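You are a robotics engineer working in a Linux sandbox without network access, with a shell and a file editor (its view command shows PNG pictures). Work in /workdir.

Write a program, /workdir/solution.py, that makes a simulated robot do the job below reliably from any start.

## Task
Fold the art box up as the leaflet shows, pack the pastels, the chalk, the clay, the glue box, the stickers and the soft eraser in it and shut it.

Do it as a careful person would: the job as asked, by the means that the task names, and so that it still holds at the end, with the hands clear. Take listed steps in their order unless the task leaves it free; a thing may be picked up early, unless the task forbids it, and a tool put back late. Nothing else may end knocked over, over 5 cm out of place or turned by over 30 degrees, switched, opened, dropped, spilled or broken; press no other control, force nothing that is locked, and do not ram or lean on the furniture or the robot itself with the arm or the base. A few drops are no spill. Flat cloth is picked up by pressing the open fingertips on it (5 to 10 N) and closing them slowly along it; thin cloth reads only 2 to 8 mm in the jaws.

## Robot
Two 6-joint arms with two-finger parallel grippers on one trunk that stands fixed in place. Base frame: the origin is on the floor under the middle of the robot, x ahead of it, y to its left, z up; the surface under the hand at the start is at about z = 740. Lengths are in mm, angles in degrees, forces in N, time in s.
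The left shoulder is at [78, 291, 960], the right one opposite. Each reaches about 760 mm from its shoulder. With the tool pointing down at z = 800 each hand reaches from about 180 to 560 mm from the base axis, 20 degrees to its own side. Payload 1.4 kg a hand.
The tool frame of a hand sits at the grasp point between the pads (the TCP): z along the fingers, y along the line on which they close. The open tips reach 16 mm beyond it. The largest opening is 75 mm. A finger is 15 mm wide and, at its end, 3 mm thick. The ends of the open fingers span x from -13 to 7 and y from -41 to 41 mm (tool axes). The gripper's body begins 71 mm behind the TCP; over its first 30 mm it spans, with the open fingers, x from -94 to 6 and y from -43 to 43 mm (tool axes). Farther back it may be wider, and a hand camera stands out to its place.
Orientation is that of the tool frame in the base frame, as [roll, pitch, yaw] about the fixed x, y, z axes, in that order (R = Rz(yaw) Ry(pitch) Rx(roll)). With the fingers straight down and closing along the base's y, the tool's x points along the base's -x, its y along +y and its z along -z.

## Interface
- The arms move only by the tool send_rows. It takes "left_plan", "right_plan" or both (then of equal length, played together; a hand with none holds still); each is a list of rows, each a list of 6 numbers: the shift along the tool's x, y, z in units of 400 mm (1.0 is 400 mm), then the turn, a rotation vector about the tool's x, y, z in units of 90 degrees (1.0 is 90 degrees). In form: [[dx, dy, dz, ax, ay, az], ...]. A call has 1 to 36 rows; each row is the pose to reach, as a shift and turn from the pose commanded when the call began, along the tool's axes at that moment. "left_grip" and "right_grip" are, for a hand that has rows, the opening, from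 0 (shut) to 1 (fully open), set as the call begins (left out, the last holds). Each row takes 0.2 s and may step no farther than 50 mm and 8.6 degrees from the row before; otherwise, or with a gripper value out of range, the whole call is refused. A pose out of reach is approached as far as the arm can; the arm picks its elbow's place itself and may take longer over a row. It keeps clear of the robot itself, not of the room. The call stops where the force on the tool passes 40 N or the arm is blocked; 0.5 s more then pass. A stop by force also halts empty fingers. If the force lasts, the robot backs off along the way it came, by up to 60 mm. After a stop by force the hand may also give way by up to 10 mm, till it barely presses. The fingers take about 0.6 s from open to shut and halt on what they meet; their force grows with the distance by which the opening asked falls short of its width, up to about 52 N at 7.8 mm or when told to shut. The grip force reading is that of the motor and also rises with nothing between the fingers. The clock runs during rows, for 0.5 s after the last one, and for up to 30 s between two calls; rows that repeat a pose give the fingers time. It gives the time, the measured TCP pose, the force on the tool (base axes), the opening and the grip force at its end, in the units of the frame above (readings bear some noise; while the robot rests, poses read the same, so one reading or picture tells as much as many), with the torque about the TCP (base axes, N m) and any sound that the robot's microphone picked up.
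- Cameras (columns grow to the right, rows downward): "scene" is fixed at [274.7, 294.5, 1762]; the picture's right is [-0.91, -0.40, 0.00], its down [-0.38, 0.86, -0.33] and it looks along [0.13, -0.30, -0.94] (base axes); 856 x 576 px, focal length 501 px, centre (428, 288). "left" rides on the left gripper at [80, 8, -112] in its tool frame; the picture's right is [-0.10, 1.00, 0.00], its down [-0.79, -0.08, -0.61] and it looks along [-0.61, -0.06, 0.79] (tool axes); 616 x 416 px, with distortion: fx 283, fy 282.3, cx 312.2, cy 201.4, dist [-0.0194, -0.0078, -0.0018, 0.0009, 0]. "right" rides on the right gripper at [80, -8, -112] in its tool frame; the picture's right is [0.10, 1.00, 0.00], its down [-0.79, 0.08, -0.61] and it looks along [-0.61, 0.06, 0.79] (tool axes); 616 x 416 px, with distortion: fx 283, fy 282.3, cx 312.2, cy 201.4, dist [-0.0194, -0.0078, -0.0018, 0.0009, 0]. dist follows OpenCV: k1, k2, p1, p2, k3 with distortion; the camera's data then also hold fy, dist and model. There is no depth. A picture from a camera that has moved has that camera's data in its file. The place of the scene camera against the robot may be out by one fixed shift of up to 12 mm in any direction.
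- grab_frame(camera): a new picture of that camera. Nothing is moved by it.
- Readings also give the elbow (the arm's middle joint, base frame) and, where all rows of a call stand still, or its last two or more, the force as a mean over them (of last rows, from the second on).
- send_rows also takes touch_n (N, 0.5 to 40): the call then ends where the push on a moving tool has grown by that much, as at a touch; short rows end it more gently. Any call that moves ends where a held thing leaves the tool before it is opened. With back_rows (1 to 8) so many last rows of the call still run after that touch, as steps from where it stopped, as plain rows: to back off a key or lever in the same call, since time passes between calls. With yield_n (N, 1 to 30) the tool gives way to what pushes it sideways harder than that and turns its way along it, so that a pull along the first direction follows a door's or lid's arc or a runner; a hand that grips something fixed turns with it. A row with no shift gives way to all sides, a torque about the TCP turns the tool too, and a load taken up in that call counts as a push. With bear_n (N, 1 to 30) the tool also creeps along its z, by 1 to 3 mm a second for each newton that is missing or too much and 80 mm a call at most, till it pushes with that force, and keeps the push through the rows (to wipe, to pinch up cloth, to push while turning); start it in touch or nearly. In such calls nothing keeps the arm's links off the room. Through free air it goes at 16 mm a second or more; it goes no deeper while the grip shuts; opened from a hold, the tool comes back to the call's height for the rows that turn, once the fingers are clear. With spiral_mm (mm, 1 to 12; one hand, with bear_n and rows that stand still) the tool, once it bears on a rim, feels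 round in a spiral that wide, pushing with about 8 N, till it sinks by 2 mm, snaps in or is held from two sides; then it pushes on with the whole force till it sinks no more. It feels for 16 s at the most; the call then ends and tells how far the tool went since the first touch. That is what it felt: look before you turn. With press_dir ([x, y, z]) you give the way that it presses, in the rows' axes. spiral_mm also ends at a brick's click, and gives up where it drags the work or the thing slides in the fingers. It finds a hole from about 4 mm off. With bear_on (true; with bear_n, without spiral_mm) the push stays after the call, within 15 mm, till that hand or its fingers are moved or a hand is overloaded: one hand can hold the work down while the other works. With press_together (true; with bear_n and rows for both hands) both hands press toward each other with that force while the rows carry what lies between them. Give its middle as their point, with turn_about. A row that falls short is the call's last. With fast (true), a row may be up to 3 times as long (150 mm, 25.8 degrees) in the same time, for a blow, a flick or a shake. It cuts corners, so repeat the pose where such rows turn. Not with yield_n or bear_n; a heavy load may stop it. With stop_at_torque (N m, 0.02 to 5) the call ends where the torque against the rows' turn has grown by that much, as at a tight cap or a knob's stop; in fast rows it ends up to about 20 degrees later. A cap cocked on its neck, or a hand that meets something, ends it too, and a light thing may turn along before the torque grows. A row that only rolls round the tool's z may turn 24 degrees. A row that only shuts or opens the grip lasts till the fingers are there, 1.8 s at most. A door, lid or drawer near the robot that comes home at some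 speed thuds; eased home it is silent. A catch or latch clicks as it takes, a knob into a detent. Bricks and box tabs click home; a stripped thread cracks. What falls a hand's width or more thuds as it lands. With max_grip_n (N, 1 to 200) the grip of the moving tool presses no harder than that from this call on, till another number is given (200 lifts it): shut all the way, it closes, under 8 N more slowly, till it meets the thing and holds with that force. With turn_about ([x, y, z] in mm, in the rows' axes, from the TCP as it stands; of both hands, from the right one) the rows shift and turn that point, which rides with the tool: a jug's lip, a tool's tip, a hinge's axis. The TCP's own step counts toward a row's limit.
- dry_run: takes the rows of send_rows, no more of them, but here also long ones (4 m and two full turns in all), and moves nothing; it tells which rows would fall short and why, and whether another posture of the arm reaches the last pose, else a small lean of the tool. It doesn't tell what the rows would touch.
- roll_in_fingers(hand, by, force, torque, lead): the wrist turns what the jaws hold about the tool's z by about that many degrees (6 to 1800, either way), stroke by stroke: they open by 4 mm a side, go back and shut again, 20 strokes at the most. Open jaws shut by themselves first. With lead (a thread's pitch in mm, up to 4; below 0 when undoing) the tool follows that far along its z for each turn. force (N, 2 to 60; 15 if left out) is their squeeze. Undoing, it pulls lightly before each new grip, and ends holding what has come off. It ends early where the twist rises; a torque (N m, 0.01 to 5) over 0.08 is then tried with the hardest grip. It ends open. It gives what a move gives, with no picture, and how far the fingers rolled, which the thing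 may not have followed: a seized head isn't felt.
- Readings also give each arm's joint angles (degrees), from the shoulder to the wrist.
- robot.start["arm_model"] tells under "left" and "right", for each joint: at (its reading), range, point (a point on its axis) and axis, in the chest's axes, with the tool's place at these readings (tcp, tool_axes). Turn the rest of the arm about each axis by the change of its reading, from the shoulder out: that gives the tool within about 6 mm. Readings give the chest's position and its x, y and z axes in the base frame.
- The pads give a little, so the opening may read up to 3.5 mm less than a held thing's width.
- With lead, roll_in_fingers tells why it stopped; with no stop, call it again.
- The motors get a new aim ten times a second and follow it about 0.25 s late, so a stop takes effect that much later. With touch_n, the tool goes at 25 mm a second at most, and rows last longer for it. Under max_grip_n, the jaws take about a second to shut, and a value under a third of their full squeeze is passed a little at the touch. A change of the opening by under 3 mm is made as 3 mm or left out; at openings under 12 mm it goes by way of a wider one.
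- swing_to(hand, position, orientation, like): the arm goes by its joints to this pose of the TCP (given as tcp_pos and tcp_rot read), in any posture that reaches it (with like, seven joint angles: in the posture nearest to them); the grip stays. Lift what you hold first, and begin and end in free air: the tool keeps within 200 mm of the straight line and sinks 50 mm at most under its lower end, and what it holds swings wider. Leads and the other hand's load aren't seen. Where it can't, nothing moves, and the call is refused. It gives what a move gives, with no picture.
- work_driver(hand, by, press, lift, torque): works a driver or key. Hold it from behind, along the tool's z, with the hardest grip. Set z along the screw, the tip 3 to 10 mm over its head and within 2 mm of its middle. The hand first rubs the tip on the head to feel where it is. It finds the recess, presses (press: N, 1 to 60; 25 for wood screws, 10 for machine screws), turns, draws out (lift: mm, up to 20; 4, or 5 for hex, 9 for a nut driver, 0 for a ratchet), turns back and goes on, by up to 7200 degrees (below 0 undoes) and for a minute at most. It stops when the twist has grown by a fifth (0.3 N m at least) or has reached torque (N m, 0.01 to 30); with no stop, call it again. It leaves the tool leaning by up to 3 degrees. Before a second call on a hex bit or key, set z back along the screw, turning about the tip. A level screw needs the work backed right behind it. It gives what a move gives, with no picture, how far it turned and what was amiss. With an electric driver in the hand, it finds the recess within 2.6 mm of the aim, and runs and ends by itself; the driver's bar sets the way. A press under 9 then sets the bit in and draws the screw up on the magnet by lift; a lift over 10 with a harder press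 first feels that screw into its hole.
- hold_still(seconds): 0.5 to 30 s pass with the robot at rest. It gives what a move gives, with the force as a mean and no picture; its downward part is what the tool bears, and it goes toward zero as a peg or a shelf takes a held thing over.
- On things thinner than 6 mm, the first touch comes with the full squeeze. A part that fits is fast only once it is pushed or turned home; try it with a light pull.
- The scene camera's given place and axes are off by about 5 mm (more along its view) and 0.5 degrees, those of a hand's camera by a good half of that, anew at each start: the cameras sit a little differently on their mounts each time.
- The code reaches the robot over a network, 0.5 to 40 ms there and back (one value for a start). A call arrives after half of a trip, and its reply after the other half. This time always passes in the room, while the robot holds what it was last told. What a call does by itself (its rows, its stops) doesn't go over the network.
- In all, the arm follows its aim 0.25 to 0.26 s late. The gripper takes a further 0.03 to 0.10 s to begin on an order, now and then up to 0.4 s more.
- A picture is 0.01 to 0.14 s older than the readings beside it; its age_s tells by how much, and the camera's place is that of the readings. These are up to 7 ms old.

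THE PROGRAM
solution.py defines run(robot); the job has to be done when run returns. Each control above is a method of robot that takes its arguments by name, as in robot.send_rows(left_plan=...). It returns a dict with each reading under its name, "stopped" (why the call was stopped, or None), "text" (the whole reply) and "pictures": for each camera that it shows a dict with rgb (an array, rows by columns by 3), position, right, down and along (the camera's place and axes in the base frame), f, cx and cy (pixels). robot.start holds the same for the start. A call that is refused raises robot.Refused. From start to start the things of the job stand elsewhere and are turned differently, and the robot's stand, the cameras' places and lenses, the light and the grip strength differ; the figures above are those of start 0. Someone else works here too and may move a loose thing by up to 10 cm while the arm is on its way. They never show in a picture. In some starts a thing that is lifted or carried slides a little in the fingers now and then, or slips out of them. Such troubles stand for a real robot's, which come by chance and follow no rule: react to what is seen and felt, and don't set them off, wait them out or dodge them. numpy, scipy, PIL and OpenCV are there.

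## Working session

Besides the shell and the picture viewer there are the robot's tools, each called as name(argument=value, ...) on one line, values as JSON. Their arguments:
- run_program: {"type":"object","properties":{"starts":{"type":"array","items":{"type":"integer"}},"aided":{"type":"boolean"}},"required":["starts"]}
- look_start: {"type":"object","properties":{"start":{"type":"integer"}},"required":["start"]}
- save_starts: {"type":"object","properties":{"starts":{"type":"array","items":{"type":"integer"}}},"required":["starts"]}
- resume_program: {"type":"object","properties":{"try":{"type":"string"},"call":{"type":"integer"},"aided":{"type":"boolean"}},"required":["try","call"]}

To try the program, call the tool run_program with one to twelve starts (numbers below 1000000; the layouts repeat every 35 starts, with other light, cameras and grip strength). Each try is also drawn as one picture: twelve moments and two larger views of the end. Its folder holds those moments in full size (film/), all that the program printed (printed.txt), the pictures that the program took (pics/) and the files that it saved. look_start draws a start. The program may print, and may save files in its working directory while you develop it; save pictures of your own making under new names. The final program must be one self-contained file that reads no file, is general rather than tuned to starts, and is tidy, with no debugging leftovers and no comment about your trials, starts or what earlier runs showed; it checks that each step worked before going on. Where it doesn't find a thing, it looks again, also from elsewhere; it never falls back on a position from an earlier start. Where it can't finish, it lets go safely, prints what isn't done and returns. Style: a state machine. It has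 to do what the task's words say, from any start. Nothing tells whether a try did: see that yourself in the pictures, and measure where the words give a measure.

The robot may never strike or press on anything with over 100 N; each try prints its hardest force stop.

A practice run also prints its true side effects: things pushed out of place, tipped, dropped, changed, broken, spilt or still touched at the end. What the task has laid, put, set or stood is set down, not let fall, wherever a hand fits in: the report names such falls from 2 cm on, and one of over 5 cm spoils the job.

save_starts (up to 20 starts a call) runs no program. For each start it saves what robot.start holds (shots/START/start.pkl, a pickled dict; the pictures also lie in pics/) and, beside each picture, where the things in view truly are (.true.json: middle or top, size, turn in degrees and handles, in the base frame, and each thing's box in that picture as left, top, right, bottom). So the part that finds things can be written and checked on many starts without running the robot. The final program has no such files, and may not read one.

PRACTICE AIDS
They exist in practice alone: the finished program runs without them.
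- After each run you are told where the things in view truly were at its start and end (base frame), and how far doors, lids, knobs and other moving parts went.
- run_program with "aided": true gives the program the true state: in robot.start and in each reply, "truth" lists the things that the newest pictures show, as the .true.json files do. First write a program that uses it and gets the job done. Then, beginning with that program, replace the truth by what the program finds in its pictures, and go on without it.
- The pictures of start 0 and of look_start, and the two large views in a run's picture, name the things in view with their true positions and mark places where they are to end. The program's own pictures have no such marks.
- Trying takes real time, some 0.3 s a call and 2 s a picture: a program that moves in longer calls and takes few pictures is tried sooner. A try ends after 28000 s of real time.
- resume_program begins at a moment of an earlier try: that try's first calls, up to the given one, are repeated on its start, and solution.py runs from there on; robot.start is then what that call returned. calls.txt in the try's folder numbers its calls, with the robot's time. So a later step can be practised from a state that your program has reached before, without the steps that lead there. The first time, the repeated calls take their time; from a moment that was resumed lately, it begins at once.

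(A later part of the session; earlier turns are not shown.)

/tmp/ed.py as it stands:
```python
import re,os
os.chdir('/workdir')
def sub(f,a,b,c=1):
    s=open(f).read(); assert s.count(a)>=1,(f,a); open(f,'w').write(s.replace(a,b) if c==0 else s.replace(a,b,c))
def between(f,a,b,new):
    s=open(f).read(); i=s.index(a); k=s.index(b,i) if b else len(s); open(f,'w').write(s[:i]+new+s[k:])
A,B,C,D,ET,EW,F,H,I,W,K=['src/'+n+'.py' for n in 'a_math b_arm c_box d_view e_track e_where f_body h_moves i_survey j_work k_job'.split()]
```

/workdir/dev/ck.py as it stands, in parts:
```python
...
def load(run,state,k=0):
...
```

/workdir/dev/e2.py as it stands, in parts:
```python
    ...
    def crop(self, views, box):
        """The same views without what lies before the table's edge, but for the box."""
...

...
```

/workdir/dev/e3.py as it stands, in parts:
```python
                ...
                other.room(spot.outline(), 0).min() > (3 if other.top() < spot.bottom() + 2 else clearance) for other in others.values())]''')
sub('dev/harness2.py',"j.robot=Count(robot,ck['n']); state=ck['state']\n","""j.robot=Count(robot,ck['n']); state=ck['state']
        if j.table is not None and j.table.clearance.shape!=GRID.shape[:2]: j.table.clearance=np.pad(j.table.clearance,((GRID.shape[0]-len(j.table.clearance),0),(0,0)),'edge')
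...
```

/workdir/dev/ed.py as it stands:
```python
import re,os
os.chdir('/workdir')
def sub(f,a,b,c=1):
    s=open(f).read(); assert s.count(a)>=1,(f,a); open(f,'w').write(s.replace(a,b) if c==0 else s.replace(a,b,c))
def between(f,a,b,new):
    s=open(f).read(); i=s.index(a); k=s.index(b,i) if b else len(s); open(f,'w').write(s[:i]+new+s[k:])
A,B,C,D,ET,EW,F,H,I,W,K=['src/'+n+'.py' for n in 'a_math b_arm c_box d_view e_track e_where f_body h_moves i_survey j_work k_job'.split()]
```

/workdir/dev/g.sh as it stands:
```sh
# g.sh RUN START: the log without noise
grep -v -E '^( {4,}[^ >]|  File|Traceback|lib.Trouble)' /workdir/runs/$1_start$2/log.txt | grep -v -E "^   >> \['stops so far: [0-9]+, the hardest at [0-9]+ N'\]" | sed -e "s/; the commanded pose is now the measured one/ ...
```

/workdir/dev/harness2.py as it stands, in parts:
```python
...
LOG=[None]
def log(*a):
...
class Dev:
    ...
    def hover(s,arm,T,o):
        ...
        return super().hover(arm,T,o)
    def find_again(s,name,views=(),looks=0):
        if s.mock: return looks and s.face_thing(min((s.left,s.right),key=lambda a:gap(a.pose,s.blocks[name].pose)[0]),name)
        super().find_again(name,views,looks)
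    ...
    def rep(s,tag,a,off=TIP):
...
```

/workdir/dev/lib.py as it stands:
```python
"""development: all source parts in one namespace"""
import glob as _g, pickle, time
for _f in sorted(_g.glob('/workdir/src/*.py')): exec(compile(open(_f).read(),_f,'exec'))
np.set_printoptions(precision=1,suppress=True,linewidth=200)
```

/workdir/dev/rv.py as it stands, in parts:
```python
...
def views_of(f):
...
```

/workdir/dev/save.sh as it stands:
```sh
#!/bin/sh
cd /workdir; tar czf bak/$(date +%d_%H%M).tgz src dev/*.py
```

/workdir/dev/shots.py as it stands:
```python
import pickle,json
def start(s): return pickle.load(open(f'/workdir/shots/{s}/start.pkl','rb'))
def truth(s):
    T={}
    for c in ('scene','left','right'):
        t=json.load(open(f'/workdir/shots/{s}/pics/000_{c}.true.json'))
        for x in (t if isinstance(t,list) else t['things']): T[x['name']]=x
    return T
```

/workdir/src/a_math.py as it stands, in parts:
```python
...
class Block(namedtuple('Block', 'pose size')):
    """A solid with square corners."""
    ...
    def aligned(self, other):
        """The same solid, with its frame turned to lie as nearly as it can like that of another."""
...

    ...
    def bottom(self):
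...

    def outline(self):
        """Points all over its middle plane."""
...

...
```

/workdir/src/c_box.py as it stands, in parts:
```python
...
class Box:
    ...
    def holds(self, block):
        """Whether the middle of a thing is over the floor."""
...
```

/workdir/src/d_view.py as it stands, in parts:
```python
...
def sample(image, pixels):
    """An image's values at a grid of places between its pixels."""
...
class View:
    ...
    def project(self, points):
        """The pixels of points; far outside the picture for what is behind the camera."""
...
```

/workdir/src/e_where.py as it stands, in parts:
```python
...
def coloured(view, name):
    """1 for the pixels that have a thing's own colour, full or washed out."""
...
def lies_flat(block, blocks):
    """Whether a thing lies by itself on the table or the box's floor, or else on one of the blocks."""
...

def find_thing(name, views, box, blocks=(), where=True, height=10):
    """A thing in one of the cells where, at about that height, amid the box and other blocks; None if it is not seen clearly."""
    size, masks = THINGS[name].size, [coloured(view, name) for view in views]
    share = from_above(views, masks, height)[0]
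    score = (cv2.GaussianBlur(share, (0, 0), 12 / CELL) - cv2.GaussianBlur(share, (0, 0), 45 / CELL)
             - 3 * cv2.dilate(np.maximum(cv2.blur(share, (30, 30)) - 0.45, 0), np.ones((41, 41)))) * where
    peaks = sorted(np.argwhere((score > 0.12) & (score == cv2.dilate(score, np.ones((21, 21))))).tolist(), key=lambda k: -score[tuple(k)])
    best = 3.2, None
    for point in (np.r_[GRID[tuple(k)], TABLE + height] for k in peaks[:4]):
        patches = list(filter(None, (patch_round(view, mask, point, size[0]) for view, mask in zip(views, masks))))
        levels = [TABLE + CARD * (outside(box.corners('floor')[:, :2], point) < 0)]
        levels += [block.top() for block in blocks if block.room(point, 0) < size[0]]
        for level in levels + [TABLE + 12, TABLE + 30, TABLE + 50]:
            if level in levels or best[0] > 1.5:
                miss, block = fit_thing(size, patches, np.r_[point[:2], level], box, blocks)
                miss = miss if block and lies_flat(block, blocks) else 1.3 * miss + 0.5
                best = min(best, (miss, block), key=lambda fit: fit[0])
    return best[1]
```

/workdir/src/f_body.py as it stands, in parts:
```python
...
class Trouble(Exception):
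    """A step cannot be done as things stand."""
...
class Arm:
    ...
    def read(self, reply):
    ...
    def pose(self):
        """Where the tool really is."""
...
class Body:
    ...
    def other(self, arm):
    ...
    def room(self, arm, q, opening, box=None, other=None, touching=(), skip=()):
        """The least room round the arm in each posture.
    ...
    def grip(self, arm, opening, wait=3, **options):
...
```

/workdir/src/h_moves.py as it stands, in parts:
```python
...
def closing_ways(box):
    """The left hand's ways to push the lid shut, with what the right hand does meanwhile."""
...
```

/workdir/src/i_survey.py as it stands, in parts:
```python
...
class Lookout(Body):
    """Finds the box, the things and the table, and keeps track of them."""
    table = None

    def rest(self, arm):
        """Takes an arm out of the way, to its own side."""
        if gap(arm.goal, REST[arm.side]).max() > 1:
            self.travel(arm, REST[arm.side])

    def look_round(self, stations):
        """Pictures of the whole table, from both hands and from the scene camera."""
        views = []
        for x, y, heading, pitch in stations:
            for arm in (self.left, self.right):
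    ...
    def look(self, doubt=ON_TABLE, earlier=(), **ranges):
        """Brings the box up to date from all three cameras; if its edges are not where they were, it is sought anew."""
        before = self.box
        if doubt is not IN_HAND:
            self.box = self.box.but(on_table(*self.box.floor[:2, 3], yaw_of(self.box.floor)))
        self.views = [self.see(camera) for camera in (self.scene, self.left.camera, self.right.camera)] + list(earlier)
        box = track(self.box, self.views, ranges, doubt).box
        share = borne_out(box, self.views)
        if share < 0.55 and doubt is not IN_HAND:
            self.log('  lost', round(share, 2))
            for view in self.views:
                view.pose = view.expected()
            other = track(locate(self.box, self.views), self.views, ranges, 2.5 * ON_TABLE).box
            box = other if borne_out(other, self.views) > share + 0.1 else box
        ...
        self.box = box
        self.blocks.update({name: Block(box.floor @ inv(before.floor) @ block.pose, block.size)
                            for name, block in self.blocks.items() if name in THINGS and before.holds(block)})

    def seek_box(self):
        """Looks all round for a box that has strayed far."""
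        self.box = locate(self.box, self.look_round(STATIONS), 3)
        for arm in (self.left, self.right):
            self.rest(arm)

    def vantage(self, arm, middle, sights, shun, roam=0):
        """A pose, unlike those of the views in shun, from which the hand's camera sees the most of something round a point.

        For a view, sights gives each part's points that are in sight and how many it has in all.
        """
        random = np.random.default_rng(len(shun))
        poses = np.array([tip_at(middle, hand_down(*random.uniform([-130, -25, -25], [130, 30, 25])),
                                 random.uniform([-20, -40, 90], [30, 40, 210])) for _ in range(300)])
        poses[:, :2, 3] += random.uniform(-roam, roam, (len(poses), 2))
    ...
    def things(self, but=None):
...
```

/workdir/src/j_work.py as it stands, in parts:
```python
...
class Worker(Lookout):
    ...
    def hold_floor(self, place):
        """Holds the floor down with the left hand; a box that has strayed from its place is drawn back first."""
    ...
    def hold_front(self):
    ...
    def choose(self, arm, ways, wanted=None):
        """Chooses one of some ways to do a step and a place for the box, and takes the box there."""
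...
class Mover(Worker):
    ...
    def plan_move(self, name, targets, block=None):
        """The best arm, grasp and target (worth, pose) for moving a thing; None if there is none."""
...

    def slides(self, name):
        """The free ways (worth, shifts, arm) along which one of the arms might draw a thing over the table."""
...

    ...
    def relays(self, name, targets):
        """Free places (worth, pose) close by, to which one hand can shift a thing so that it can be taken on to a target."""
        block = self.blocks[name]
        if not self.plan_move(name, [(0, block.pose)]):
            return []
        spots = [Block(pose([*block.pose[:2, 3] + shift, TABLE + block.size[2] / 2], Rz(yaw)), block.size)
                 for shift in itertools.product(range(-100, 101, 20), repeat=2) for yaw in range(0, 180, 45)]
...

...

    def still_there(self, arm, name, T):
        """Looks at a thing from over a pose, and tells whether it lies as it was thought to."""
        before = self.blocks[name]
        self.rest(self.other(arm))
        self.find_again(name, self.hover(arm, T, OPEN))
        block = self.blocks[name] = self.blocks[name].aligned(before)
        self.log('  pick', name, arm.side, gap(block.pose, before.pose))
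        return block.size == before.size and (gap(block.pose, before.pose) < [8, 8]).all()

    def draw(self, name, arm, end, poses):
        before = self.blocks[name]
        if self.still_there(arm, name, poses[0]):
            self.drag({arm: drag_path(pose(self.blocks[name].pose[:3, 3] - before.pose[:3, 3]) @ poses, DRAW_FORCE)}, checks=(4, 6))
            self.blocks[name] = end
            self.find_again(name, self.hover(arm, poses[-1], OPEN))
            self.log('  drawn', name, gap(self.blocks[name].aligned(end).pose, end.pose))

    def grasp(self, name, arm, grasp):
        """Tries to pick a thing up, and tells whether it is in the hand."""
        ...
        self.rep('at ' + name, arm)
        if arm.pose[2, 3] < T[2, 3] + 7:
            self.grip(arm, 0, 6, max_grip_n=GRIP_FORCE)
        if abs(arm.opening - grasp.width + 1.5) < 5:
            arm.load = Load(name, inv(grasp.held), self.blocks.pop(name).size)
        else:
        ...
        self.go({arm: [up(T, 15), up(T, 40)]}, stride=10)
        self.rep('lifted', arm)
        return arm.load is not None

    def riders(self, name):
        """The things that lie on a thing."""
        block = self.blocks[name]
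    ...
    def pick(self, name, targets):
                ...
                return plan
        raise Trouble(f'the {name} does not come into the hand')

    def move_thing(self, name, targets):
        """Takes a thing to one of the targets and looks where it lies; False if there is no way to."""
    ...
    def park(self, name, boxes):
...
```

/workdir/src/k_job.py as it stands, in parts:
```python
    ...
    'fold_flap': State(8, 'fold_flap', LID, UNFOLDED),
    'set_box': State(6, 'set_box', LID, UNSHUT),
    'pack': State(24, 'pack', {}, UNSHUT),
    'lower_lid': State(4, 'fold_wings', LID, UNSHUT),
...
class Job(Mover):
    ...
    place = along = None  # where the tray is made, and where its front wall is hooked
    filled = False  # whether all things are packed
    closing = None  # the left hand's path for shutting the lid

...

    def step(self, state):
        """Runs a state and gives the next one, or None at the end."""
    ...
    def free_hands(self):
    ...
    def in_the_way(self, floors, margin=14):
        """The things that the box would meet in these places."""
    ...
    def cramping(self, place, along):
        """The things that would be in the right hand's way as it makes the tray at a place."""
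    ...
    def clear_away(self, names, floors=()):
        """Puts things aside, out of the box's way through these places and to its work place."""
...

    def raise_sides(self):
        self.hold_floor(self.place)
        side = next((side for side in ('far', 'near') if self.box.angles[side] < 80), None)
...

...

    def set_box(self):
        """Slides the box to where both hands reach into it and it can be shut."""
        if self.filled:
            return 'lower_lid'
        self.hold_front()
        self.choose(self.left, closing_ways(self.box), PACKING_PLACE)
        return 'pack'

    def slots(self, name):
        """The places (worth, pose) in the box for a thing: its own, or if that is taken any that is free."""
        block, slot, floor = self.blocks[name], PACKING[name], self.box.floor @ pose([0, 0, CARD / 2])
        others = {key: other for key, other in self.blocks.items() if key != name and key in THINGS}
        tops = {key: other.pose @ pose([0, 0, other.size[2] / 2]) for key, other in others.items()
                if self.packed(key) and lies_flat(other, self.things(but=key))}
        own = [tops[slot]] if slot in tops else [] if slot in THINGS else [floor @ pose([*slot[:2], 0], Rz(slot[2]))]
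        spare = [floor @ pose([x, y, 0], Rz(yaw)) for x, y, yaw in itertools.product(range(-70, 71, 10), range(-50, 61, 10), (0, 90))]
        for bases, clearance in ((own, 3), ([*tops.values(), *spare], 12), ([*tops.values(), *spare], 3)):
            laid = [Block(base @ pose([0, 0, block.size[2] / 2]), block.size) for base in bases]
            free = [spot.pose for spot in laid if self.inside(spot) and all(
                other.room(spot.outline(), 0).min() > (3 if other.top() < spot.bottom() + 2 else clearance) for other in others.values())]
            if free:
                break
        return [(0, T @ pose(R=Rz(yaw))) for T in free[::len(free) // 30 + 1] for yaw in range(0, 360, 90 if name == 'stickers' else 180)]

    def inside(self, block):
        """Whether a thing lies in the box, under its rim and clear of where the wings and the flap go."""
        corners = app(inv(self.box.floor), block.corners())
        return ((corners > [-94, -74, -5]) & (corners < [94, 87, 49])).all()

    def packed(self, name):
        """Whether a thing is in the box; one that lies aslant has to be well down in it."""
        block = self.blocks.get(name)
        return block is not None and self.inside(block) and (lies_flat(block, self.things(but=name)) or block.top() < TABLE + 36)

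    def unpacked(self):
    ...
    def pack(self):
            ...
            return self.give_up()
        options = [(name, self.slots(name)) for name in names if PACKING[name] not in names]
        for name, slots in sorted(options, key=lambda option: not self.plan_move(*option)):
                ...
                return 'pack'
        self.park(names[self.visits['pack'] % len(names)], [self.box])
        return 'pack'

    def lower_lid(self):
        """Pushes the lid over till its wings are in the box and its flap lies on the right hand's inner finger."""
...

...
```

```bash
cd /workdir/dev; cat > e11.py <<'EOF'
from ed import *
sub(EW,'''def find_thing(name,''','''def has_left(name, block, views):
    """Whether none of some pictures shows a thing's colour where it lay."""
    points = block.outline()[None] + [0, 0, block.size[2] / 2]
    return all(sample(coloured(view, name), view.project(points)).mean() < 0.1 for view in views)


def cells_near(block, reach=160):
    return np.linalg.norm(GRID - block.pose[:2, 3], axis=-1) < reach


def find_thing(name,''')
EOF
python3 e11.py; cat > q30.py <<'EOF'
from rv import *
import ck as CK
for run in sys.argv[1:]:
    j=CK.load(run,'plan_work'); old=dict(j.blocks); first={}
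    out=[]
    for f in sorted(glob.glob(f'/workdir/runs/{run}/snap_*.pkl')):
        d,V=views_of(f); T={t['name']:t for v in V for t in v.raw['truth']}; box=d['box']; n=f[-6:-4]
        for name in THINGS:
            if name in T and box.holds(Block(pose(T[name]['centre']),(1,1,1))): old.pop(name,None)
            if name not in old: continue
            b=old[name]; off=np.linalg.norm(app(j.shift,T[name]['centre'])[:2]-b.pose[:2,3]) if name in T else -1
            if has_left(name,b,V):
                t0=time.process_time()
                nb=find_thing(name,j.table.crop(V,box),box,[o for k,o in old.items() if k in THINGS and k!=name],cells_near(b,130))
                e=nb and name in T and round(np.linalg.norm(app(j.shift,T[name]['centre'])[:2]-nb.pose[:2,3]))
                out.append(f"{n} {name[:4]} off{off:.0f} left->{nb and round(gap(nb.pose,b.pose)[0])},err{e}")
                if nb and gap(nb.pose,b.pose)[0]>20: old[name]=nb
            elif off>20: out.append(f"{n} {name[:4]} off{off:.0f} MISSED")
    print(run,'; '.join(out))
EOF
time python3 q30.py 078_start2221 075_start2129 075_start2130 078_start2215 2>&1 | cut -c1-1800
```

```text
Traceback (most recent call last):
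  File "/workdir/dev/q30.py", line 3, in <module>
    for run in sys.argv[1:]:
               ^^^
NameError: name 'sys' is not defined. Did you forget to import 'sys'?
real	0m0.771s
user	0m0.691s
sys	0m0.110s
```

```bash
cd /workdir/dev; sed -i '1i import sys,time' q30.py; time python3 q30.py 078_start2221 075_start2129 075_start2130 078_start2215 2>&1 | cut -c1-1800
```

```text
078_start2221 00 soft off148 left->147,err2; 05 stic off1 left->None,errNone; 05 soft off2 left->None,errNone; 07 stic off1 left->None,errNone; 09 stic off1 left->None,errNone; 09 soft off2 left->None,errNone; 16 soft off2 left->None,errNone; 17 glue off1 left->None,errNone; 17 stic off1 left->None,errNone; 23 chal off86 left->86,err3; 30 glue off1 left->None,errNone; 34 stic off1 left->None,errNone; 43 stic off1 left->None,errNone; 43 soft off2 left->None,errNone
075_start2129 03 past off1 left->None,errNone; 16 glue off1 left->None,errNone; 19 past off1 left->None,errNone; 19 clay off1 left->None,errNone; 21 chal off2 left->None,errNone; 30 stic off1 left->None,errNone
075_start2130 00 past off181 left->None,errNone; 01 past off181 left->None,errNone; 01 chal off3 left->None,errNone; 02 past off181 left->None,errNone; 03 past off181 left->None,errNone; 04 past off181 left->None,errNone; 05 past off181 left->None,errNone; 05 chal off3 left->None,errNone; 06 past off181 left->None,errNone; 06 chal off3 left->None,errNone; 07 past off181 left->None,errNone; 08 past off181 left->None,errNone; 09 past off181 left->None,errNone; 10 past off181 left->None,errNone; 11 past off181 left->None,errNone; 11 chal off3 left->None,errNone; 12 past off181 left->None,errNone; 13 past off181 left->None,errNone; 14 past off181 left->None,errNone; 15 past off181 left->None,errNone; 15 chal off3 left->None,errNone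; 16 past off-1 left->None,errNone; 17 past off181 left->None,errNone; 17 chal off3 left->None,errNone; 18 past off181 left->None,errNone; 18 chal off3 left->None,errNone; 19 past off181 left->None,errNone; 19 chal off3 left->None,errNone; 20 past off181 left->None,errNone; 20 chal off3 left->None,errNone; 21 past off181 left->None,errNone; 22 past off181 left->None,errNone; 22 chal off3 left->None,errNone; 23 past off181 left->None,errNone; 23 chal off-1 left->None,errNone; 24 past off181 left->None,errNone; 25 past off181 left->None,errNone; 25 chal off3 left->None,errNone; 26 past off181 left->None,errNone; 26 chal off3 left->None,errNone; 27 past off181 left->None,errNone; 28 past off181 left->None,errNone; 28 chal off3 left->None,errNone; 34 soft off204 left->None,errNone; 35 soft off204 left->None,errNone
078_start2215 00 clay off83 left->82,err4; 05 glue off1 left->None,errNone; 05 stic off1 left->None,errNone; 05 soft off1 left->None,errNone; 07 stic off1 left->None,errNone; 08 glue off1 left->None,errNone; 08 stic off-1 left->None,errNone; 09 glue off1 left->None,errNone; 09 stic off-1 left->None,errNone; 10 glue off1 left->None,errNone; 10 stic off-1 left->None,errNone; 11 glue off1 left->None,errNone; 11 stic off-1 left->None,errNone; 12 glue off1 left->None,errNone; 12 stic off-1 left->None,errNone; 13 glue off1 left->None,errNone; 13 stic off-1 left->None,errNone; 14 glue off1 left->None,errNone; 15 glue off1 left->None,errNone; 15 stic off1 left->None,errNone; 16 stic off1 left->None,errNone; 18 glue off1 left->None,errNone; 22 glue off1 left->None,errNone; 22 stic off1 left->None,errNone; 24 stic off1 left->None,errNone; 25 glue off1 left->None,errNone; 25 stic off1 left->None,errNone; 26 stic off1 left->None,errNone; 27 glue off1 left->None,errNone; 27 stic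 off1 left->None,errNone; 28 glue off1 left->None,errNone; 29 glue off1 left->None,errNone; 29 stic off1 left->None,errNone; 30 glue off1 left->None,errNone; 30 stic off1 left->None,errNone; 33 soft off1 left->None,errNone; 35 stic off1 left->None,errNone; 37 clay off147 left->149,err4
real	0m31.646s
user	0m29.256s
sys	0m0.800s
```

```bash
cd /workdir; sh dev/save.sh; cd dev; cat > e12.py <<'EOF'
from ed import *
sub(I,'''    table = None

    def rest(''','''    table = None
    strays = frozenset()  # the things that have been noticed to lie elsewhere than they did

    def rest(''')
sub(I,'''                            for name, block in self.blocks.items() if name in THINGS and before.holds(block)})
''','''                            for name, block in self.blocks.items() if name in THINGS and before.holds(block)})
        self.notice_moves(self.views)

    def notice_moves(self, views):
        """Finds again the things on the table that some pictures show to have been moved, and tells whether there are any."""
        moved = {}
        for name, before in self.blocks.items():
            if name in THINGS and not self.box.holds(before) and has_left(name, before, views):
                block = find_thing(name, self.table.crop(views, self.box), self.box, self.things(but=name), cells_near(before, 130))
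                if block and block.size == before.size and gap(block.pose, before.pose)[0] > 20:
                    moved[name] = block
                    self.log('  moved', name, before.pose[:2, 3].round(), block.pose[:2, 3].round())
        self.blocks.update(moved)
        self.strays = self.strays.union(moved)
        return bool(moved)
''')
sub(I,'''        before = self.blocks[name]
        near = np.linalg.norm(GRID - before.pose[:2, 3], axis=-1) < 160
''','''        before, near = self.blocks[name], cells_near(self.blocks[name], 160)
''')
sub(EW,'def cells_near(block, reach=160):','def cells_near(block, reach):')
between(W,'    def still_there(','    def draw(','''    def still_there(self, arm, name, T):
        """Looks at a thing from over a pose, and tells whether it and the others lie as they were thought to."""
        before = self.blocks[name]
        self.rest(self.other(arm))
        views = self.hover(arm, T, OPEN)
        self.find_again(name, views)
        block = self.blocks[name] = self.blocks[name].aligned(before)
        self.log('  pick', name, arm.side, gap(block.pose, before.pose))
        others_moved = views and self.notice_moves(views)
        return not others_moved and block.size == before.size and (gap(block.pose, before.pose) < [8, 8]).all()

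    def check_neighbours(self, name):
        """Looks closely at the things that may have come to lie next to one."""
        for key, block in list(self.blocks.items()):
            if key in THINGS and key != name and not self.box.holds(block) and gap(block.pose, self.blocks[name].pose)[0] < 200:
                self.find_again(key, looks=1)

''')
sub(W,'''        if arm.pose[2, 3] < T[2, 3] + 7:
            self.grip(arm, 0, 6, max_grip_n=GRIP_FORCE)
''','''        down = arm.pose[2, 3] < T[2, 3] + 7
        if down:
            self.grip(arm, 0, 6, max_grip_n=GRIP_FORCE)
''')
sub(W,'''        if abs(arm.opening - grasp.width + 1.5) < 5:
''','''        if down and abs(arm.opening - grasp.width + 1.5) < 5:
''')
sub(W,'''        self.rep('lifted', arm)
        return arm.load is not None
''','''        self.rep('lifted', arm)
        if not down:
            self.check_neighbours(name)
        return arm.load is not None
''')
sub(W,"raise Trouble(f'the {name} does not come into the hand')","raise Trouble(f'the hand does not get hold of the {name}')")
sub(W,'''        block = self.blocks[name]
        if not self.plan_move(name, [(0, block.pose)]):
            return []
''','''        block = self.blocks[name]
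        if not self.can_lift(name):
            return []
''')
sub(W,'''    def slides(self, name):''','''    def can_lift(self, name):
        return self.plan_move(name, [(0, self.blocks[name].pose)]) is not None

    def slides(self, name):''')

sub(K,'''    filled = False  # whether all things are packed
''','''    box_set = False  # whether the box is in its best place for the things as they lie
    filled = False  # whether all things are packed
''')
sub(K,"self.hold_floor(self.place)","self.hold_tray()",0)
sub(K,'''    def raise_sides(self):''','''    def hold_tray(self):
        """Holds the floor down, after putting aside any thing that has been moved into the way."""
        names = list(self.strays.intersection(self.cramping(self.place, self.along) + self.in_the_way([self.place], 10)))
        self.strays = frozenset()
        if names:
            self.free_hands()
            self.clear_away(names)
        self.hold_floor(self.place)

    def raise_sides(self):''')
between(K,'    def set_box(','    def inside(','''    def set_box(self):
        """Slides the box, with what is in it, to where both hands reach into it and it can be shut."""
        if self.filled:
            return 'lower_lid'
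        self.hold_front()
        back = inv(self.box.floor)
        contents = {name: self.blocks.pop(name) for name in THINGS if name in self.blocks and self.box.holds(self.blocks[name])}
        try:
            self.choose(self.left, closing_ways(self.box), PACKING_PLACE)
        finally:
            self.blocks.update({name: Block(self.box.floor @ back @ block.pose, block.size) for name, block in contents.items()})
        self.box_set = True
        return 'pack'

    def slots(self, name, spare=False):
        """The places (worth, pose) in the box for a thing: its own, or if that is taken or spare ones are wanted, any that is free."""
        block, slot, floor = self.blocks[name], PACKING[name], self.box.floor @ pose([0, 0, CARD / 2])
        others = {key: other for key, other in self.blocks.items() if key != name and key in THINGS}
        tops = {key: other.pose @ pose([0, 0, other.size[2] / 2]) for key, other in others.items()
                if self.packed(key) and lies_flat(other, self.things(but=key))}
        own = [tops[slot]] if slot in tops else [] if slot in THINGS else [floor @ pose([*slot[:2], 0], Rz(slot[2]))]
        grid = itertools.product(range(-70, 71, 10), range(-50, 61, 10), (0, 90))
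        anywhere = [*tops.values(), *(floor @ pose([x, y, 0], Rz(yaw)) for x, y, yaw in grid)]
        for bases, clearance in (([] if spare else own, 3), (anywhere, 12), (anywhere, 3)):
            laid = [Block(base @ pose([0, 0, block.size[2] / 2]), block.size) for base in bases]
            free = [spot.pose for spot in laid if self.inside(spot) and all(
                other.room(spot.outline(), 0).min() > (3 if other.top() < spot.bottom() + 2 else clearance) for other in others.values())]
            if free:
                break
        return [(-sum(gap(T, base)[0] for base in own) / 10, T @ pose(R=Rz(yaw)))
                for T in free[::len(free) // 30 + 1] for yaw in range(0, 360, 90 if name == 'stickers' else 180)]

''')
between(K,"        options = [(name, self.slots(name)) for name in names","    def lower_lid(",'''        ready = [name for name in names if PACKING[name] not in names]
        options = [(name, self.slots(name)) for name in ready]
        if not any(self.plan_move(*option) for option in options):
            if not self.box_set and self.visits['set_box'] < 5 and any(map(self.can_lift, ready)):
                return 'set_box'
            options += [(name, self.slots(name, spare=True)) for name in ready]
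        self.box_set = False
        for name, slots in sorted(options, key=lambda option: not self.plan_move(*option)):
            if self.move_thing(name, slots):
                return 'pack'
        names = ready + [name for name in names if name not in ready]
        self.park(names[self.stuck % len(names)], [self.box, self.box.but(PACKING_PLACE)])
        return 'pack'

''')
sub(K,"        names = ready + [name for name in names if name not in ready]\n        self.park(names[self.stuck % len(names)],","        self.park(names[self.visits['pack'] % len(names)],")
sub(K,"'set_box': State(6,","'set_box': State(9,")
sub(K,"'pack': State(24,","'pack': State(28,")
sub('dev/harness2.py','''    def find_again(s,name,views=(),looks=0):''','''    def notice_moves(s,views): return False if s.mock else super().notice_moves(views)
    def find_again(s,name,views=(),looks=0):''')
EOF
python3 e12.py; cd /workdir/dev; ls ../runs/078_start2215/k2_pack* | sed 's/.*pack_//' | sort -n | head -6; cat > q31.py <<'EOF'
from ck import *
import harness2
j=load('078_start2215','pack',4); st='pack'; j.box_set=False
harness2.LOG[0]=sys.stdout
for _ in range(8):
    t0=time.process_time(); st=j.step(st); print('==',st,round(time.process_time()-t0,1),j.unpacked())
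    if st not in('pack','set_box'): break
EOF
python3 q31.py 2>&1 | grep -v "^  [a-z]* *[a-z ]*: [lr] tip" | cut -c1-200
```

```text
699.00.pkl
734.00.pkl
761.50.pkl
788.80.pkl
818.90.pkl
846.40.pkl
  pick stickers right [0. 0.]
CARRY depth 230 175 210 top 121
  put stickers [0. 0.]
== pack 0.9 ['clay', 'soft eraser']
== set_box 0.3 ['clay', 'soft eraser']
plan 17 (array([370., -30.]), 10)
== pack 0.7 ['clay', 'soft eraser']
  pick clay left [0. 0.]
CARRY depth 202 128 133 top 174
  put clay [0. 0.]
== pack 0.6 ['soft eraser']
  pick soft eraser right [0. 0.]
CARRY depth 315 126 136 top 119
  put soft eraser [0. 0.]
== pack 0.3 []
== lower_lid 0.0 []
```

```bash
cd /workdir/dev; python3 mk2.py -; cat ../solution.py
```

```text
import sys; sys.path.insert(0,'/workdir/dev')
from harness2 import *
def run(robot): launch(robot,None)
```

resume_program(try="078_start2215", call=471, aided=true)

```text
start 2215: the program ran to its end; ended at 982 s after 86 calls; force stops 0; side effects: none; picture: runs/079_start2215/film.png
truly, at the start (base frame, mm): art box middle [413.0, -158.0, 741.0], turned 36.0 degrees; pastels middle [297.0, 263.0, 748.0], turned 66.0 degrees; art box inside top [412.0, -157.0, 743.0], turned 36.0 degrees; chalk middle [615.0, 295.0, 750.0], turned -178.0 degrees; clay middle [410.0, 275.0, 749.0], turned -19.0 degrees; glue box middle [354.0, -446.0, 750.0], turned -178.0 degrees; stickers middle [443.0, -480.0, 750.0], turned -166.0 degrees; soft eraser middle [526.0, -393.0, 748.0], turned 113.0 degrees; art box lid middle [281.0, 20.0, 741.0], turned to -0.0 degrees (shut 90.0, open 0.0); art box lid flap middle [220.0, 104.0, 741.0], turned to 0.0 degrees (shut 90.0, open 0.0); art box right lid wing middle [374.0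, 93.0, 741.0], turned to 0.0 degrees (shut 90.0, open 0.0); art box left lid wing middle [185.0, -47.0, 741.0], turned to 0.0 degrees (shut 90.0, open 0.0); art box back wall middle [345.0, -67.0, 741.0], turned to -0.0 degrees (shut 90.0, open 0.0); art box right back ear middle [449.0, 8.0, 741.0], turned to 0.0 degrees (shut 90.0, open 0.0); art box left back ear middle [243.0, -143.0, 741.0], turned to 0.0 degrees (shut 90.0, open 0.0); art box left front ear middle [376.0, -325.0, 741.0], turned to -0.0 degrees (shut 90.0, open 0.0)
truly, at the end (base frame, mm): art box middle [372.0, -35.0, 741.0], turned 10.0 degrees; art box wall top middle [387.0, -117.0, 795.0], turned to 81.6 degrees (shut 90.0, open 0.0); art box front wall middle [387.0, -121.0, 768.0], turned to 89.5 degrees (shut 90.0, open 0.0); art box inner wall middle [386.0, -114.0, 769.0], turned to 97.6 degrees (shut 90.0, open 0.0); art box lid flap middle [385.0, -109.0, 768.0], turned to 85.9 degrees (shut 90.0, open 0.0); art box back wall middle [356.0, 51.0, 768.0], turned to 87.7 degrees (shut 90.0, open 0.0); art box left side middle [272.0, -53.0, 768.0], turned to 89.7 degrees (shut 90.0, open 0.0); art box left lid wing middle [276.0, -48.0, 771.0], turned to 90.9 degrees (shut 90.0, open 0.0); art box lid middle [371.0, -28.0, 792.0], turned to 93.9 degrees (shut 90.0, open 0.0); art box right lid wing middle [467.0, -14.0, 771.0], turned to 88.6 degrees (shut 90.0, open 0.0); art box right side middle [472.0, -17.0, 768.0], turned to 89.8 degrees (shut 90.0, open 0.0); art kit leaflet middle [736.0, -196.0, 873.0], turned -82.0 degrees
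truly, parts that move: art box lid turns from 90 (shut) to 0 (open) degrees: -0 at the start, -0.8 to 94.6 on the way, 93.9 at the end; art box lid flap turns from 90 (shut) to 0 (open) degrees: 0 at the start, -0.4 to 148.7 on the way, 85.9 at the end; art box right lid wing turns from 90 (shut) to 0 (open) degrees: 0 at the start, -0.2 to 151.1 on the way, 88.6 at the end; art box left lid wing turns from 90 (shut) to 0 (open) degrees: 0 at the start, 0 to 155 on the way, 90.9 at the end; art box back wall turns from 90 (shut) to 0 (open) degrees: -0 at the start, -0.3 to 90.5 on the way, 87.7 at the end; art box right back ear turns from 90 (shut) to 0 (open) degrees: 0 at the start, -73.2 to 172 on the way, 90.4 at the end; art box left back ear turns from 90 (shut) to 0 (open) degrees: 0 at the start, -77.4 to 172 on the way, 89.5 at the end; art box left front ear turns from 90 (shut) to 0 (open) degrees: -0 at the start, -77.4 to 145.6 on the way, 89.6 at the end
```

```bash
cd /workdir; sh dev/g.sh 079 2215 170 | head -60
```

```text
resume /workdir/runs/078_start2215/k2_pack_846.40.pkl 846.4
SNAP 0 look 0.87 [ 370. -130.] 9 err [-0.1  0.3 -0.5] tilt 0 inner=93/96
== set_box at call 471, 846 s, cpu 0.8
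  front: r tip [  2.4 -81.3  17.2] err [ 2.4  1.9 -0.8] [ 0.2 -0.3 -0. ] F [ 0.7 -0.4  1.4] w 8.6
plan 17 (array([370., -30.]), 10)
SNAP 1 back 0.84 [370. -32.] 10 err [ 0.7  0.2 -0.6] tilt 0 inner=93/97 back=23?
== pack at call 479, 858 s, cpu 1.4
SNAP 2 look 0.85 [370. -32.] 10 err [ 1.1  0.5 -0.5] tilt 0 inner=92/97
  found clay [405.8 356.1 749. ] err [ 4.4 -1.6  0. ] 1 (75, 30, 18) tilt 0 views 2
  pick clay left [0.8 0. ]
  at clay: l tip [103.7 375.3   3.8] err [1.3 1.  1.4] [-0.1 -0.3 -0.2] F [-0.2  0.3  0.1] w 56.5
  lifted: l tip [101.5 375.4  39. ] err [-2.5  0.3 -3.5] [0.1 0.3 0.1] F [ 0.1 -0.6 -1. ] w 29.4
CARRY depth 202 126 133 top 144
  put: l tip [-37.2 -32.4   6.4] err [-2.6  2.6  0.5] [0.4 0.3 0. ] F [-0.2  0.5  2.7] w 29.4
  found clay [339.2 -71.1 751.8] err [ 2.9  0.5 -0.2] 0 (75, 30, 18) tilt 0 views 2
  put clay [2.9 0.1]
== pack at call 503, 894 s, cpu 1.7
SNAP 3 look 0.86 [371. -31.] 10 err [ 1.5  0.3 -0.3] tilt 0 inner=93/97
  found soft eraser [ 526.1 -394.   748. ] err [ 0.5 -1.2  0. ] 0 (60, 26, 16) tilt 0 views 2
  pick soft eraser right [1.  0.6]
  at soft eraser: r tip [  86.8 -382.9    0.4] err [ 1.2  3.  -1.3] [ 0.2 -0.1  0.2] F [ 0.8 -0.7 -0.5] w 52.1
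  lifted: r tip [  87.9 -382.3   34.4] err [-0.3  2.2 -7.3] [0.4 0.6 0.2] F [-1.5 -0.   0. ] w 25.0
CARRY depth 316 124 134 top 119
  put: r tip [-36.9 -33.1  21.1] err [-1.  -0.7 -1.4] [-0.3  0.2 -0.1] F [-0.8 -1.9  2.4] w 25.0
  found soft eraser [340.5 -72.2 767.9] err [ 1.3 -0.7 -1.1] -1 (60, 26, 16) tilt 0 views 2
  put soft eraser [1.6 0.3]
== pack at call 524, 924 s, cpu 1.3
SNAP 4 look 0.85 [371. -32.] 10 err [ 1.4 -0.4 -0.5] tilt 0 inner=93/97
== lower_lid at call 524, 924 s, cpu 0.3
  front: r tip [  2.1 -81.7  18.7] err [2.1 1.5 0.7] [ 0.2 -0.2  0.2] F [ 0.3 -0.6 -0.3] w 8.6
plan 12
SNAP 5 back lid 0.79 [371. -33.] 10 err [ 1.9 -0.5 -0.2] tilt 0 top=85/82 inner=93/98 back=91 lid=63
== tuck_flap at call 539, 953 s, cpu 0.7
  OFF left [24.   3.6] call 544 [37.1 38.  99.  19.5 71.  50. ] [37.5 40.2 99.3 20.4 72.4 49.9]
SNAP 6 lid 0.81 [370. -33.] 10 err [ 0.5  1.1 -0.5] tilt 0 top=85/82 inner=93/98 lid=84 flap=100/105
  tucked: l tip [ -1.2 -14.7  65.9] err [ -2.6  13.2 -14.4] [ 3.6 -0.   0.4] F [0.7 1.6 5.7] w 0.0
== press_lid at call 544, 959 s, cpu 0.4
  out: l tip [-0.7 -9.2 52.3] err [ 0.5  5.5 -5.7] [1.5 0.1 0.5] F [ 0.9 -1.3  3.7] w 0.0
  pressed: l tip [-0.9 -9.1 51.4] err [ 0.3  5.6 -3.6] [ 1.5 -0.   0.5] F [0.8 0.3 9.7] w 0.0
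== check_lid at call 551, 976 s, cpu 0.1
SNAP 7 back lid 0.87 [370. -36.] 10 err [-0.2 -0.6 -0.8] tilt 0 far=93/90 top=85/82 inner=93/98 back=86 lid=95 flap=90/86
  evidence [[134.0, 153.0], [223.0, 253.0]]
PRINT The box is folded up, packed and shut.
== None at call 557, 982 s, cpu 0.6
```

View /workdir/runs/079_start2215/film.png

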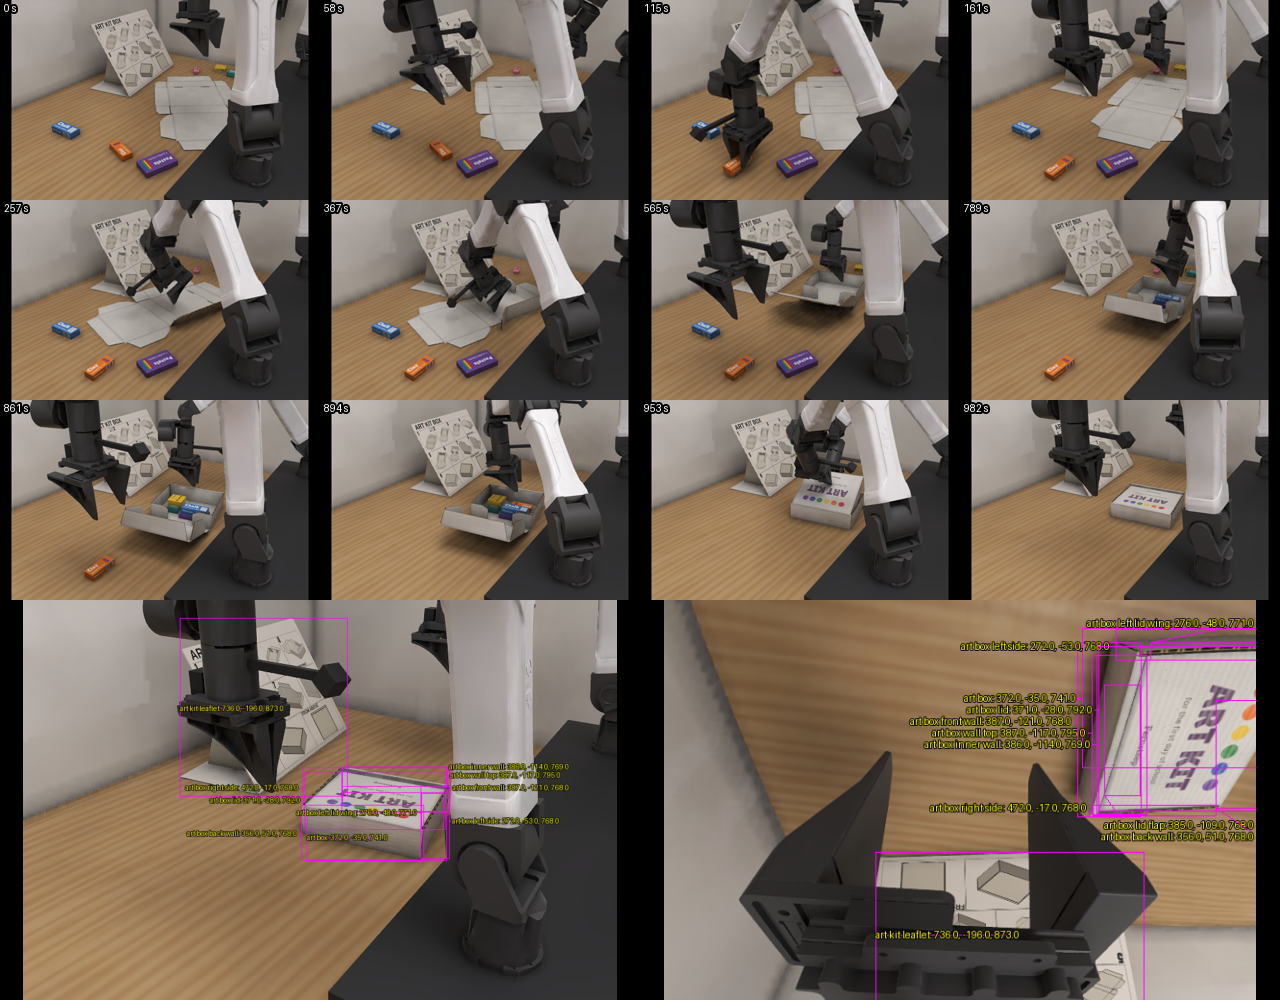

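resume_program(try="078_start2221", call=388, aided=true)

```text
start 2221: the program ran to its end; ended at 1010 s after 170 calls; force stops 0; side effects: none; picture: runs/080_start2221/film.png
truly, at the start (base frame, mm): art box middle [413.0, -116.0, 741.0], turned 26.0 degrees; pastels middle [370.0, 312.0, 748.0], turned -41.0 degrees; art box inside top [413.0, -114.0, 743.0], turned 26.0 degrees; chalk middle [500.0, 343.0, 750.0], turned 82.0 degrees; clay middle [652.0, 404.0, 749.0], turned -50.0 degrees; glue box middle [652.0, -415.0, 750.0], turned 164.0 degrees; stickers middle [485.0, -396.0, 750.0], turned 83.0 degrees; soft eraser middle [301.0, -321.0, 748.0], turned 56.0 degrees; art box left side middle [298.0, -172.0, 741.0], turned to 0.0 degrees (shut 90.0, open 0.0); art box left front ear middle [347.0, -273.0, 741.0], turned to -0.0 degrees (shut 90.0, open 0.0); art box front wall middle [463.0, -218.0, 741.0], turned to -0.0 degrees (shut 90.0, open 0.0); art box wall top middle [476.0, -244.0, 741.0], turned to -0.0 degrees (shut 90.0, open 0.0); art box left back ear middle [249.0, -70.0, 741.0], turned to 0.0 degrees (shut 90.0, open 0.0); art box inner wall middle [489.0, -271.0, 741.0], turned to -0.0 degrees (shut 90.0, open 0.0); art box back wall middle [364.0, -14.0, 741.0], turned to -0.0 degrees (shut 90.0, open 0.0); art box right side middle [529.0, -60.0, 741.0], turned to 0.0 degrees (shut 90.0, open 0.0)
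truly, at the end (base frame, mm): art box middle [421.0, -91.0, 741.0], turned 9.0 degrees; art box wall top middle [434.0, -173.0, 795.0], turned to 78.9 degrees (shut 90.0, open 0.0); art box front wall middle [435.0, -176.0, 768.0], turned to 89.6 degrees (shut 90.0, open 0.0); art box inner wall middle [434.0, -169.0, 770.0], turned to 100.2 degrees (shut 90.0, open 0.0); art box lid flap middle [433.0, -165.0, 771.0], turned to 87.0 degrees (shut 90.0, open 0.0); art box left lid wing middle [325.0, -102.0, 773.0], turned to 91.2 degrees (shut 90.0, open 0.0); art box left side middle [321.0, -106.0, 768.0], turned to 89.7 degrees (shut 90.0, open 0.0); art box lid middle [420.0, -84.0, 794.0], turned to 92.8 degrees (shut 90.0, open 0.0); art box right lid wing middle [516.0, -72.0, 773.0], turned to 91.1 degrees (shut 90.0, open 0.0); art box right side middle [522.0, -75.0, 768.0], turned to 89.7 degrees (shut 90.0, open 0.0); art box back wall middle [408.0, -4.0, 768.0], turned to 87.6 degrees (shut 90.0, open 0.0)
truly, parts that move: art box left side turns from 90 (shut) to 0 (open) degrees: 0 at the start, 0 to 161.2 on the way, 89.7 at the end; art box left front ear turns from 90 (shut) to 0 (open) degrees: -0 at the start, -78.5 to 144.5 on the way, 89.6 at the end; art box front wall turns from 90 (shut) to 0 (open) degrees: -0 at the start, -0 to 90.5 on the way, 89.6 at the end; art box wall top turns from 90 (shut) to 0 (open) degrees: -0 at the start, -0 to 96.5 on the way, 78.9 at the end; art box left back ear turns from 90 (shut) to 0 (open) degrees: 0 at the start, -78.5 to 172 on the way, 89.5 at the end; art box inner wall turns from 90 (shut) to 0 (open) degrees: -0 at the start, -0 to 120.4 on the way, 100.2 at the end; art box back wall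 turns from 90 (shut) to 0 (open) degrees: -0 at the start, -0.4 to 90.5 on the way, 87.6 at the end; art box right side turns from 90 (shut) to 0 (open) degrees: 0 at the start, 0 to 160.8 on the way, 89.7 at the end
```

```bash
cd /workdir; sh dev/g.sh 080 2221 170 | grep -v "^  [a-z]* *[a-z ]*: [lr] tip\|CARRY" | head -70
```

```text
resume /workdir/runs/078_start2221/k2_pack_733.80.pkl 733.8
  moved chalk [499. 343.] [420. 373.]
SNAP 0 look 0.87 [419. -84.] 10 err [-0.7 -1.  -0.2] tilt 0 near=92/89 top=84/79 inner=93/100
  found clay [654.4 403.9 749. ] err [ 3.4 -0.   0. ] 0 (75, 30, 18) tilt 0 views 2
  pick clay left [2.5 2.7]
  found clay [ 392.7 -125.9  751.8] err [ 1.9 -2.9 -0.2] 0 (75, 30, 18) tilt 0 views 2
  put clay [2.3 1.1]
== pack at call 410, 772 s, cpu 1.3
SNAP 1 look 0.87 [420. -84.] 10 err [-0.4 -0.9 -0.1] tilt 0 top=84/79 inner=93/100
  found glue box [ 653.2 -416.   750. ] err [-0.5 -0.9  0. ] -1 (72, 40, 20) tilt 0 views 2
  pick glue box right [0.3 2.6]
  found glue box [464.5 -76.1 752.8] err [-0.1  1.6 -0.2] 1 (72, 40, 20) tilt 0 views 2
  put glue box [3.6 0.9]
== pack at call 431, 802 s, cpu 1.1
SNAP 2 look 0.87 [420. -84.] 10 err [-0.3 -1.2 -0.1] tilt 0 top=84/79 inner=93/100
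  found stickers [ 488.2 -397.8  750. ] err [ 1.6 -1.1  0. ] 1 (50, 50, 20) tilt 0 views 2
  pick stickers right [1.7 0.9]
  found stickers [462.1 -81.7 772.9] err [ 0.5 -3.  -0.1] 1 (50, 50, 20) tilt 0 views 2
  put stickers [6.  0.4]
== pack at call 449, 828 s, cpu 1.5
SNAP 3 look 0.87 [420. -84.] 10 err [-0.1 -1.1 -0.1] tilt 0 top=84/79 inner=93/100
  found soft eraser [ 391.3 -439.8  748. ] err [-0.5  0.1  0. ] 0 (60, 26, 16) tilt 0 views 2
  pick soft eraser right [1.6 0.1]
  found soft eraser [ 396.9 -127.1  768.6] err [ 1.2  0.8 -0.4] 2 (60, 26, 16) tilt 0 views 2
  put soft eraser [3.8 0.9]
== pack at call 469, 857 s, cpu 1.2
SNAP 4 look 0.84 [420. -85.] 10 err [-0.  -1.6 -0.2] tilt 0 top=84/79 inner=93/100
draw pastels [370. 311.] [385. 253.]
  found pastels [370.9 311.4 748.5] err [1.5 0.4 0.5] 1 (92, 54, 17) tilt 0 views 2
  pick pastels left [1.3 0.5]
  CLOSE left 1 [ 14.8 406.8  15.7]
  CLOSE left 1 [ 15.7 396.8  15.7]
  CLOSE left 1 [ 17.6 376.9  15.7]
  CLOSE left 1 [ 20.4 347.   15.7]
  found pastels [384.9 254.5 748.5] err [ 0.3 -1.5  0.5] 0 (92, 54, 17) tilt 0 views 2
  drawn pastels [1.8 9.2]
  found pastels [386.5 255.  748.5] err [ 1.9 -1.   0.5] 0 (92, 54, 17) tilt 0 views 2
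  pick pastels left [1.7 0.4]
  route left -1
  found pastels [377.1 -61.9 751.3] err [ 1.5 -2.   0.3] 0 (92, 54, 17) tilt 0 views 2
  put pastels [3.6 3.9]
== pack at call 504, 915 s, cpu 6.0
SNAP 5 look 0.88 [420. -84.] 10 err [-0.3 -1.   0.1] tilt 0 top=84/79
  found chalk [421.6 374.5 750.5] err [2.4 0.3 0.5] 0 (85, 36, 21) tilt 0 views 2
  pick chalk left [2.4 0.8]
  CLOSE left 3 [-38.8  29.6  83.3]
  found chalk [373.4 -61.8 771.2] err [ 0.9 -0.8  1.2] 0 (85, 36, 21) tilt 0 views 2
  put chalk [3.3 0.5]
== pack at call 524, 946 s, cpu 1.4
SNAP 6 look 0.88 [420. -85.] 10 err [-0.7 -1.4 -0.2] tilt 0 top=85/79 inner=93/100
== lower_lid at call 524, 946 s, cpu 0.3
plan 12
SNAP 7 back lid 0.79 [423. -86.] 10 err [1.8 0.7 0.8] tilt 0 top=85/79 inner=93/100 back=92 lid=63
== tuck_flap at call 540, 980 s, cpu 0.6
  OFF left [34.   4.2] call 545 [36.1 55.4 67.4 36.7 66.8 50.7] [36.8 58.  68.4 36.7 68.9 50.8]
SNAP 8 lid 0.85 [422. -88.] 9 err [-0.   1.6  0.1] tilt 0 top=85/79 inner=93/100 lid=82/84 flap=100/105
== press_lid at call 545, 986 s, cpu 0.3
== check_lid at call 552, 1003 s, cpu 0.0
SNAP 9 back lid 0.93 [421. -91.] 9 err [-0.7  0.7  0.1] tilt 0 top=85/79 inner=93/100 back=90/88 lid=90/93 flap=90/87
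  evidence [[75.0, 85.0], [187.0, 201.0]]
PRINT The box is folded up, packed and shut.
== None at call 558, 1010 s, cpu 0.5
```

```bash
cd /workdir; sh dev/save.sh; cd dev; cat build.py; python3 build.py; cd ..; wc -l solution.py; python3 - <<'EOF'
import ast,re,collections
src=open('/workdir/solution.py').read(); tree=ast.parse(src)
words=collections.Counter(re.findall(r'[A-Za-z_]\w*',src))
for n in ast.walk(tree):
    if isinstance(n,(ast.FunctionDef,ast.ClassDef)) and words[n.name]<2: print('unused',n.name,n.lineno)
for n in tree.body:
    if isinstance(n,ast.Assign):
        for t in ast.walk(n.targets[0]):
            if isinstance(t,ast.Name) and words[t.id]<2: print('unused const',t.id)
    if isinstance(n,(ast.Import,ast.ImportFrom)):
        for a in n.names:
            if words[a.asname or a.name]<2: print('unused import',a.name)
for f in ast.walk(tree):
    if isinstance(f,ast.FunctionDef):
        st={x.id for x in ast.walk(f) if isinstance(x,ast.Name) and isinstance(x.ctx,ast.Store)}|{a.arg for a in f.args.args}
        ld={x.id for x in ast.walk(f) if isinstance(x,ast.Name) and isinstance(x.ctx,ast.Load)}
        u=st-ld-{'_','self'}
        if u: print('unused local',f.name,u)
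attrs=collections.Counter((x.attr,type(x.ctx).__name__) for x in ast.walk(tree) if isinstance(x,ast.Attribute))
print('attr stored only',[a for (a,c) in attrs if c=='Store' and (a,'Load') not in attrs])
L=[len(l) for l in src.split('\n')]; print([ (w,sum(x>w for x in L)) for w in (100,120,130,140,150,160)])
EOF
python3 -c "import pyflakes" ; python3 -c "import black"; python3 -c "import yapf"; python3 -c "import autopep8"
```

```text
"""writes the self-contained program: build.py [path]"""
import glob,re,sys,ast
s=''.join(open(f).read() for f in sorted(glob.glob('/workdir/src/*.py')))
s=''.join(l for l in s.splitlines(True) if not re.match(r'\s*\[?self\.(log|rep|record|found)\(',l))
ast.parse(s); assert 'self.log' not in s and 'self.rep(' not in s
open(sys.argv[1] if len(sys.argv)>1 else '/workdir/solution.py','w').write(s); print(s.count('\n'),'lines')
2830 lines
2830 solution.py
unused __getitem__ 334
unused local plan_work {'worth'}
attr stored only ['bare']
[(100, 401), (120, 133), (130, 41), (140, 11), (150, 1), (160, 1)]Traceback (most recent call last):
  File "<string>", line 1, in <module>
    import pyflakes
ModuleNotFoundError: No module named 'pyflakes'
Traceback (most recent call last):
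  File "<string>", line 1, in <module>
    import black
ModuleNotFoundError: No module named 'black'
Traceback (most recent call last):
  File "<string>", line 1, in <module>
    import yapf
ModuleNotFoundError: No module named 'yapf'
Traceback (most recent call last):
  File "<string>", line 1, in <module>
    import autopep8
ModuleNotFoundError: No module named 'autopep8'
```

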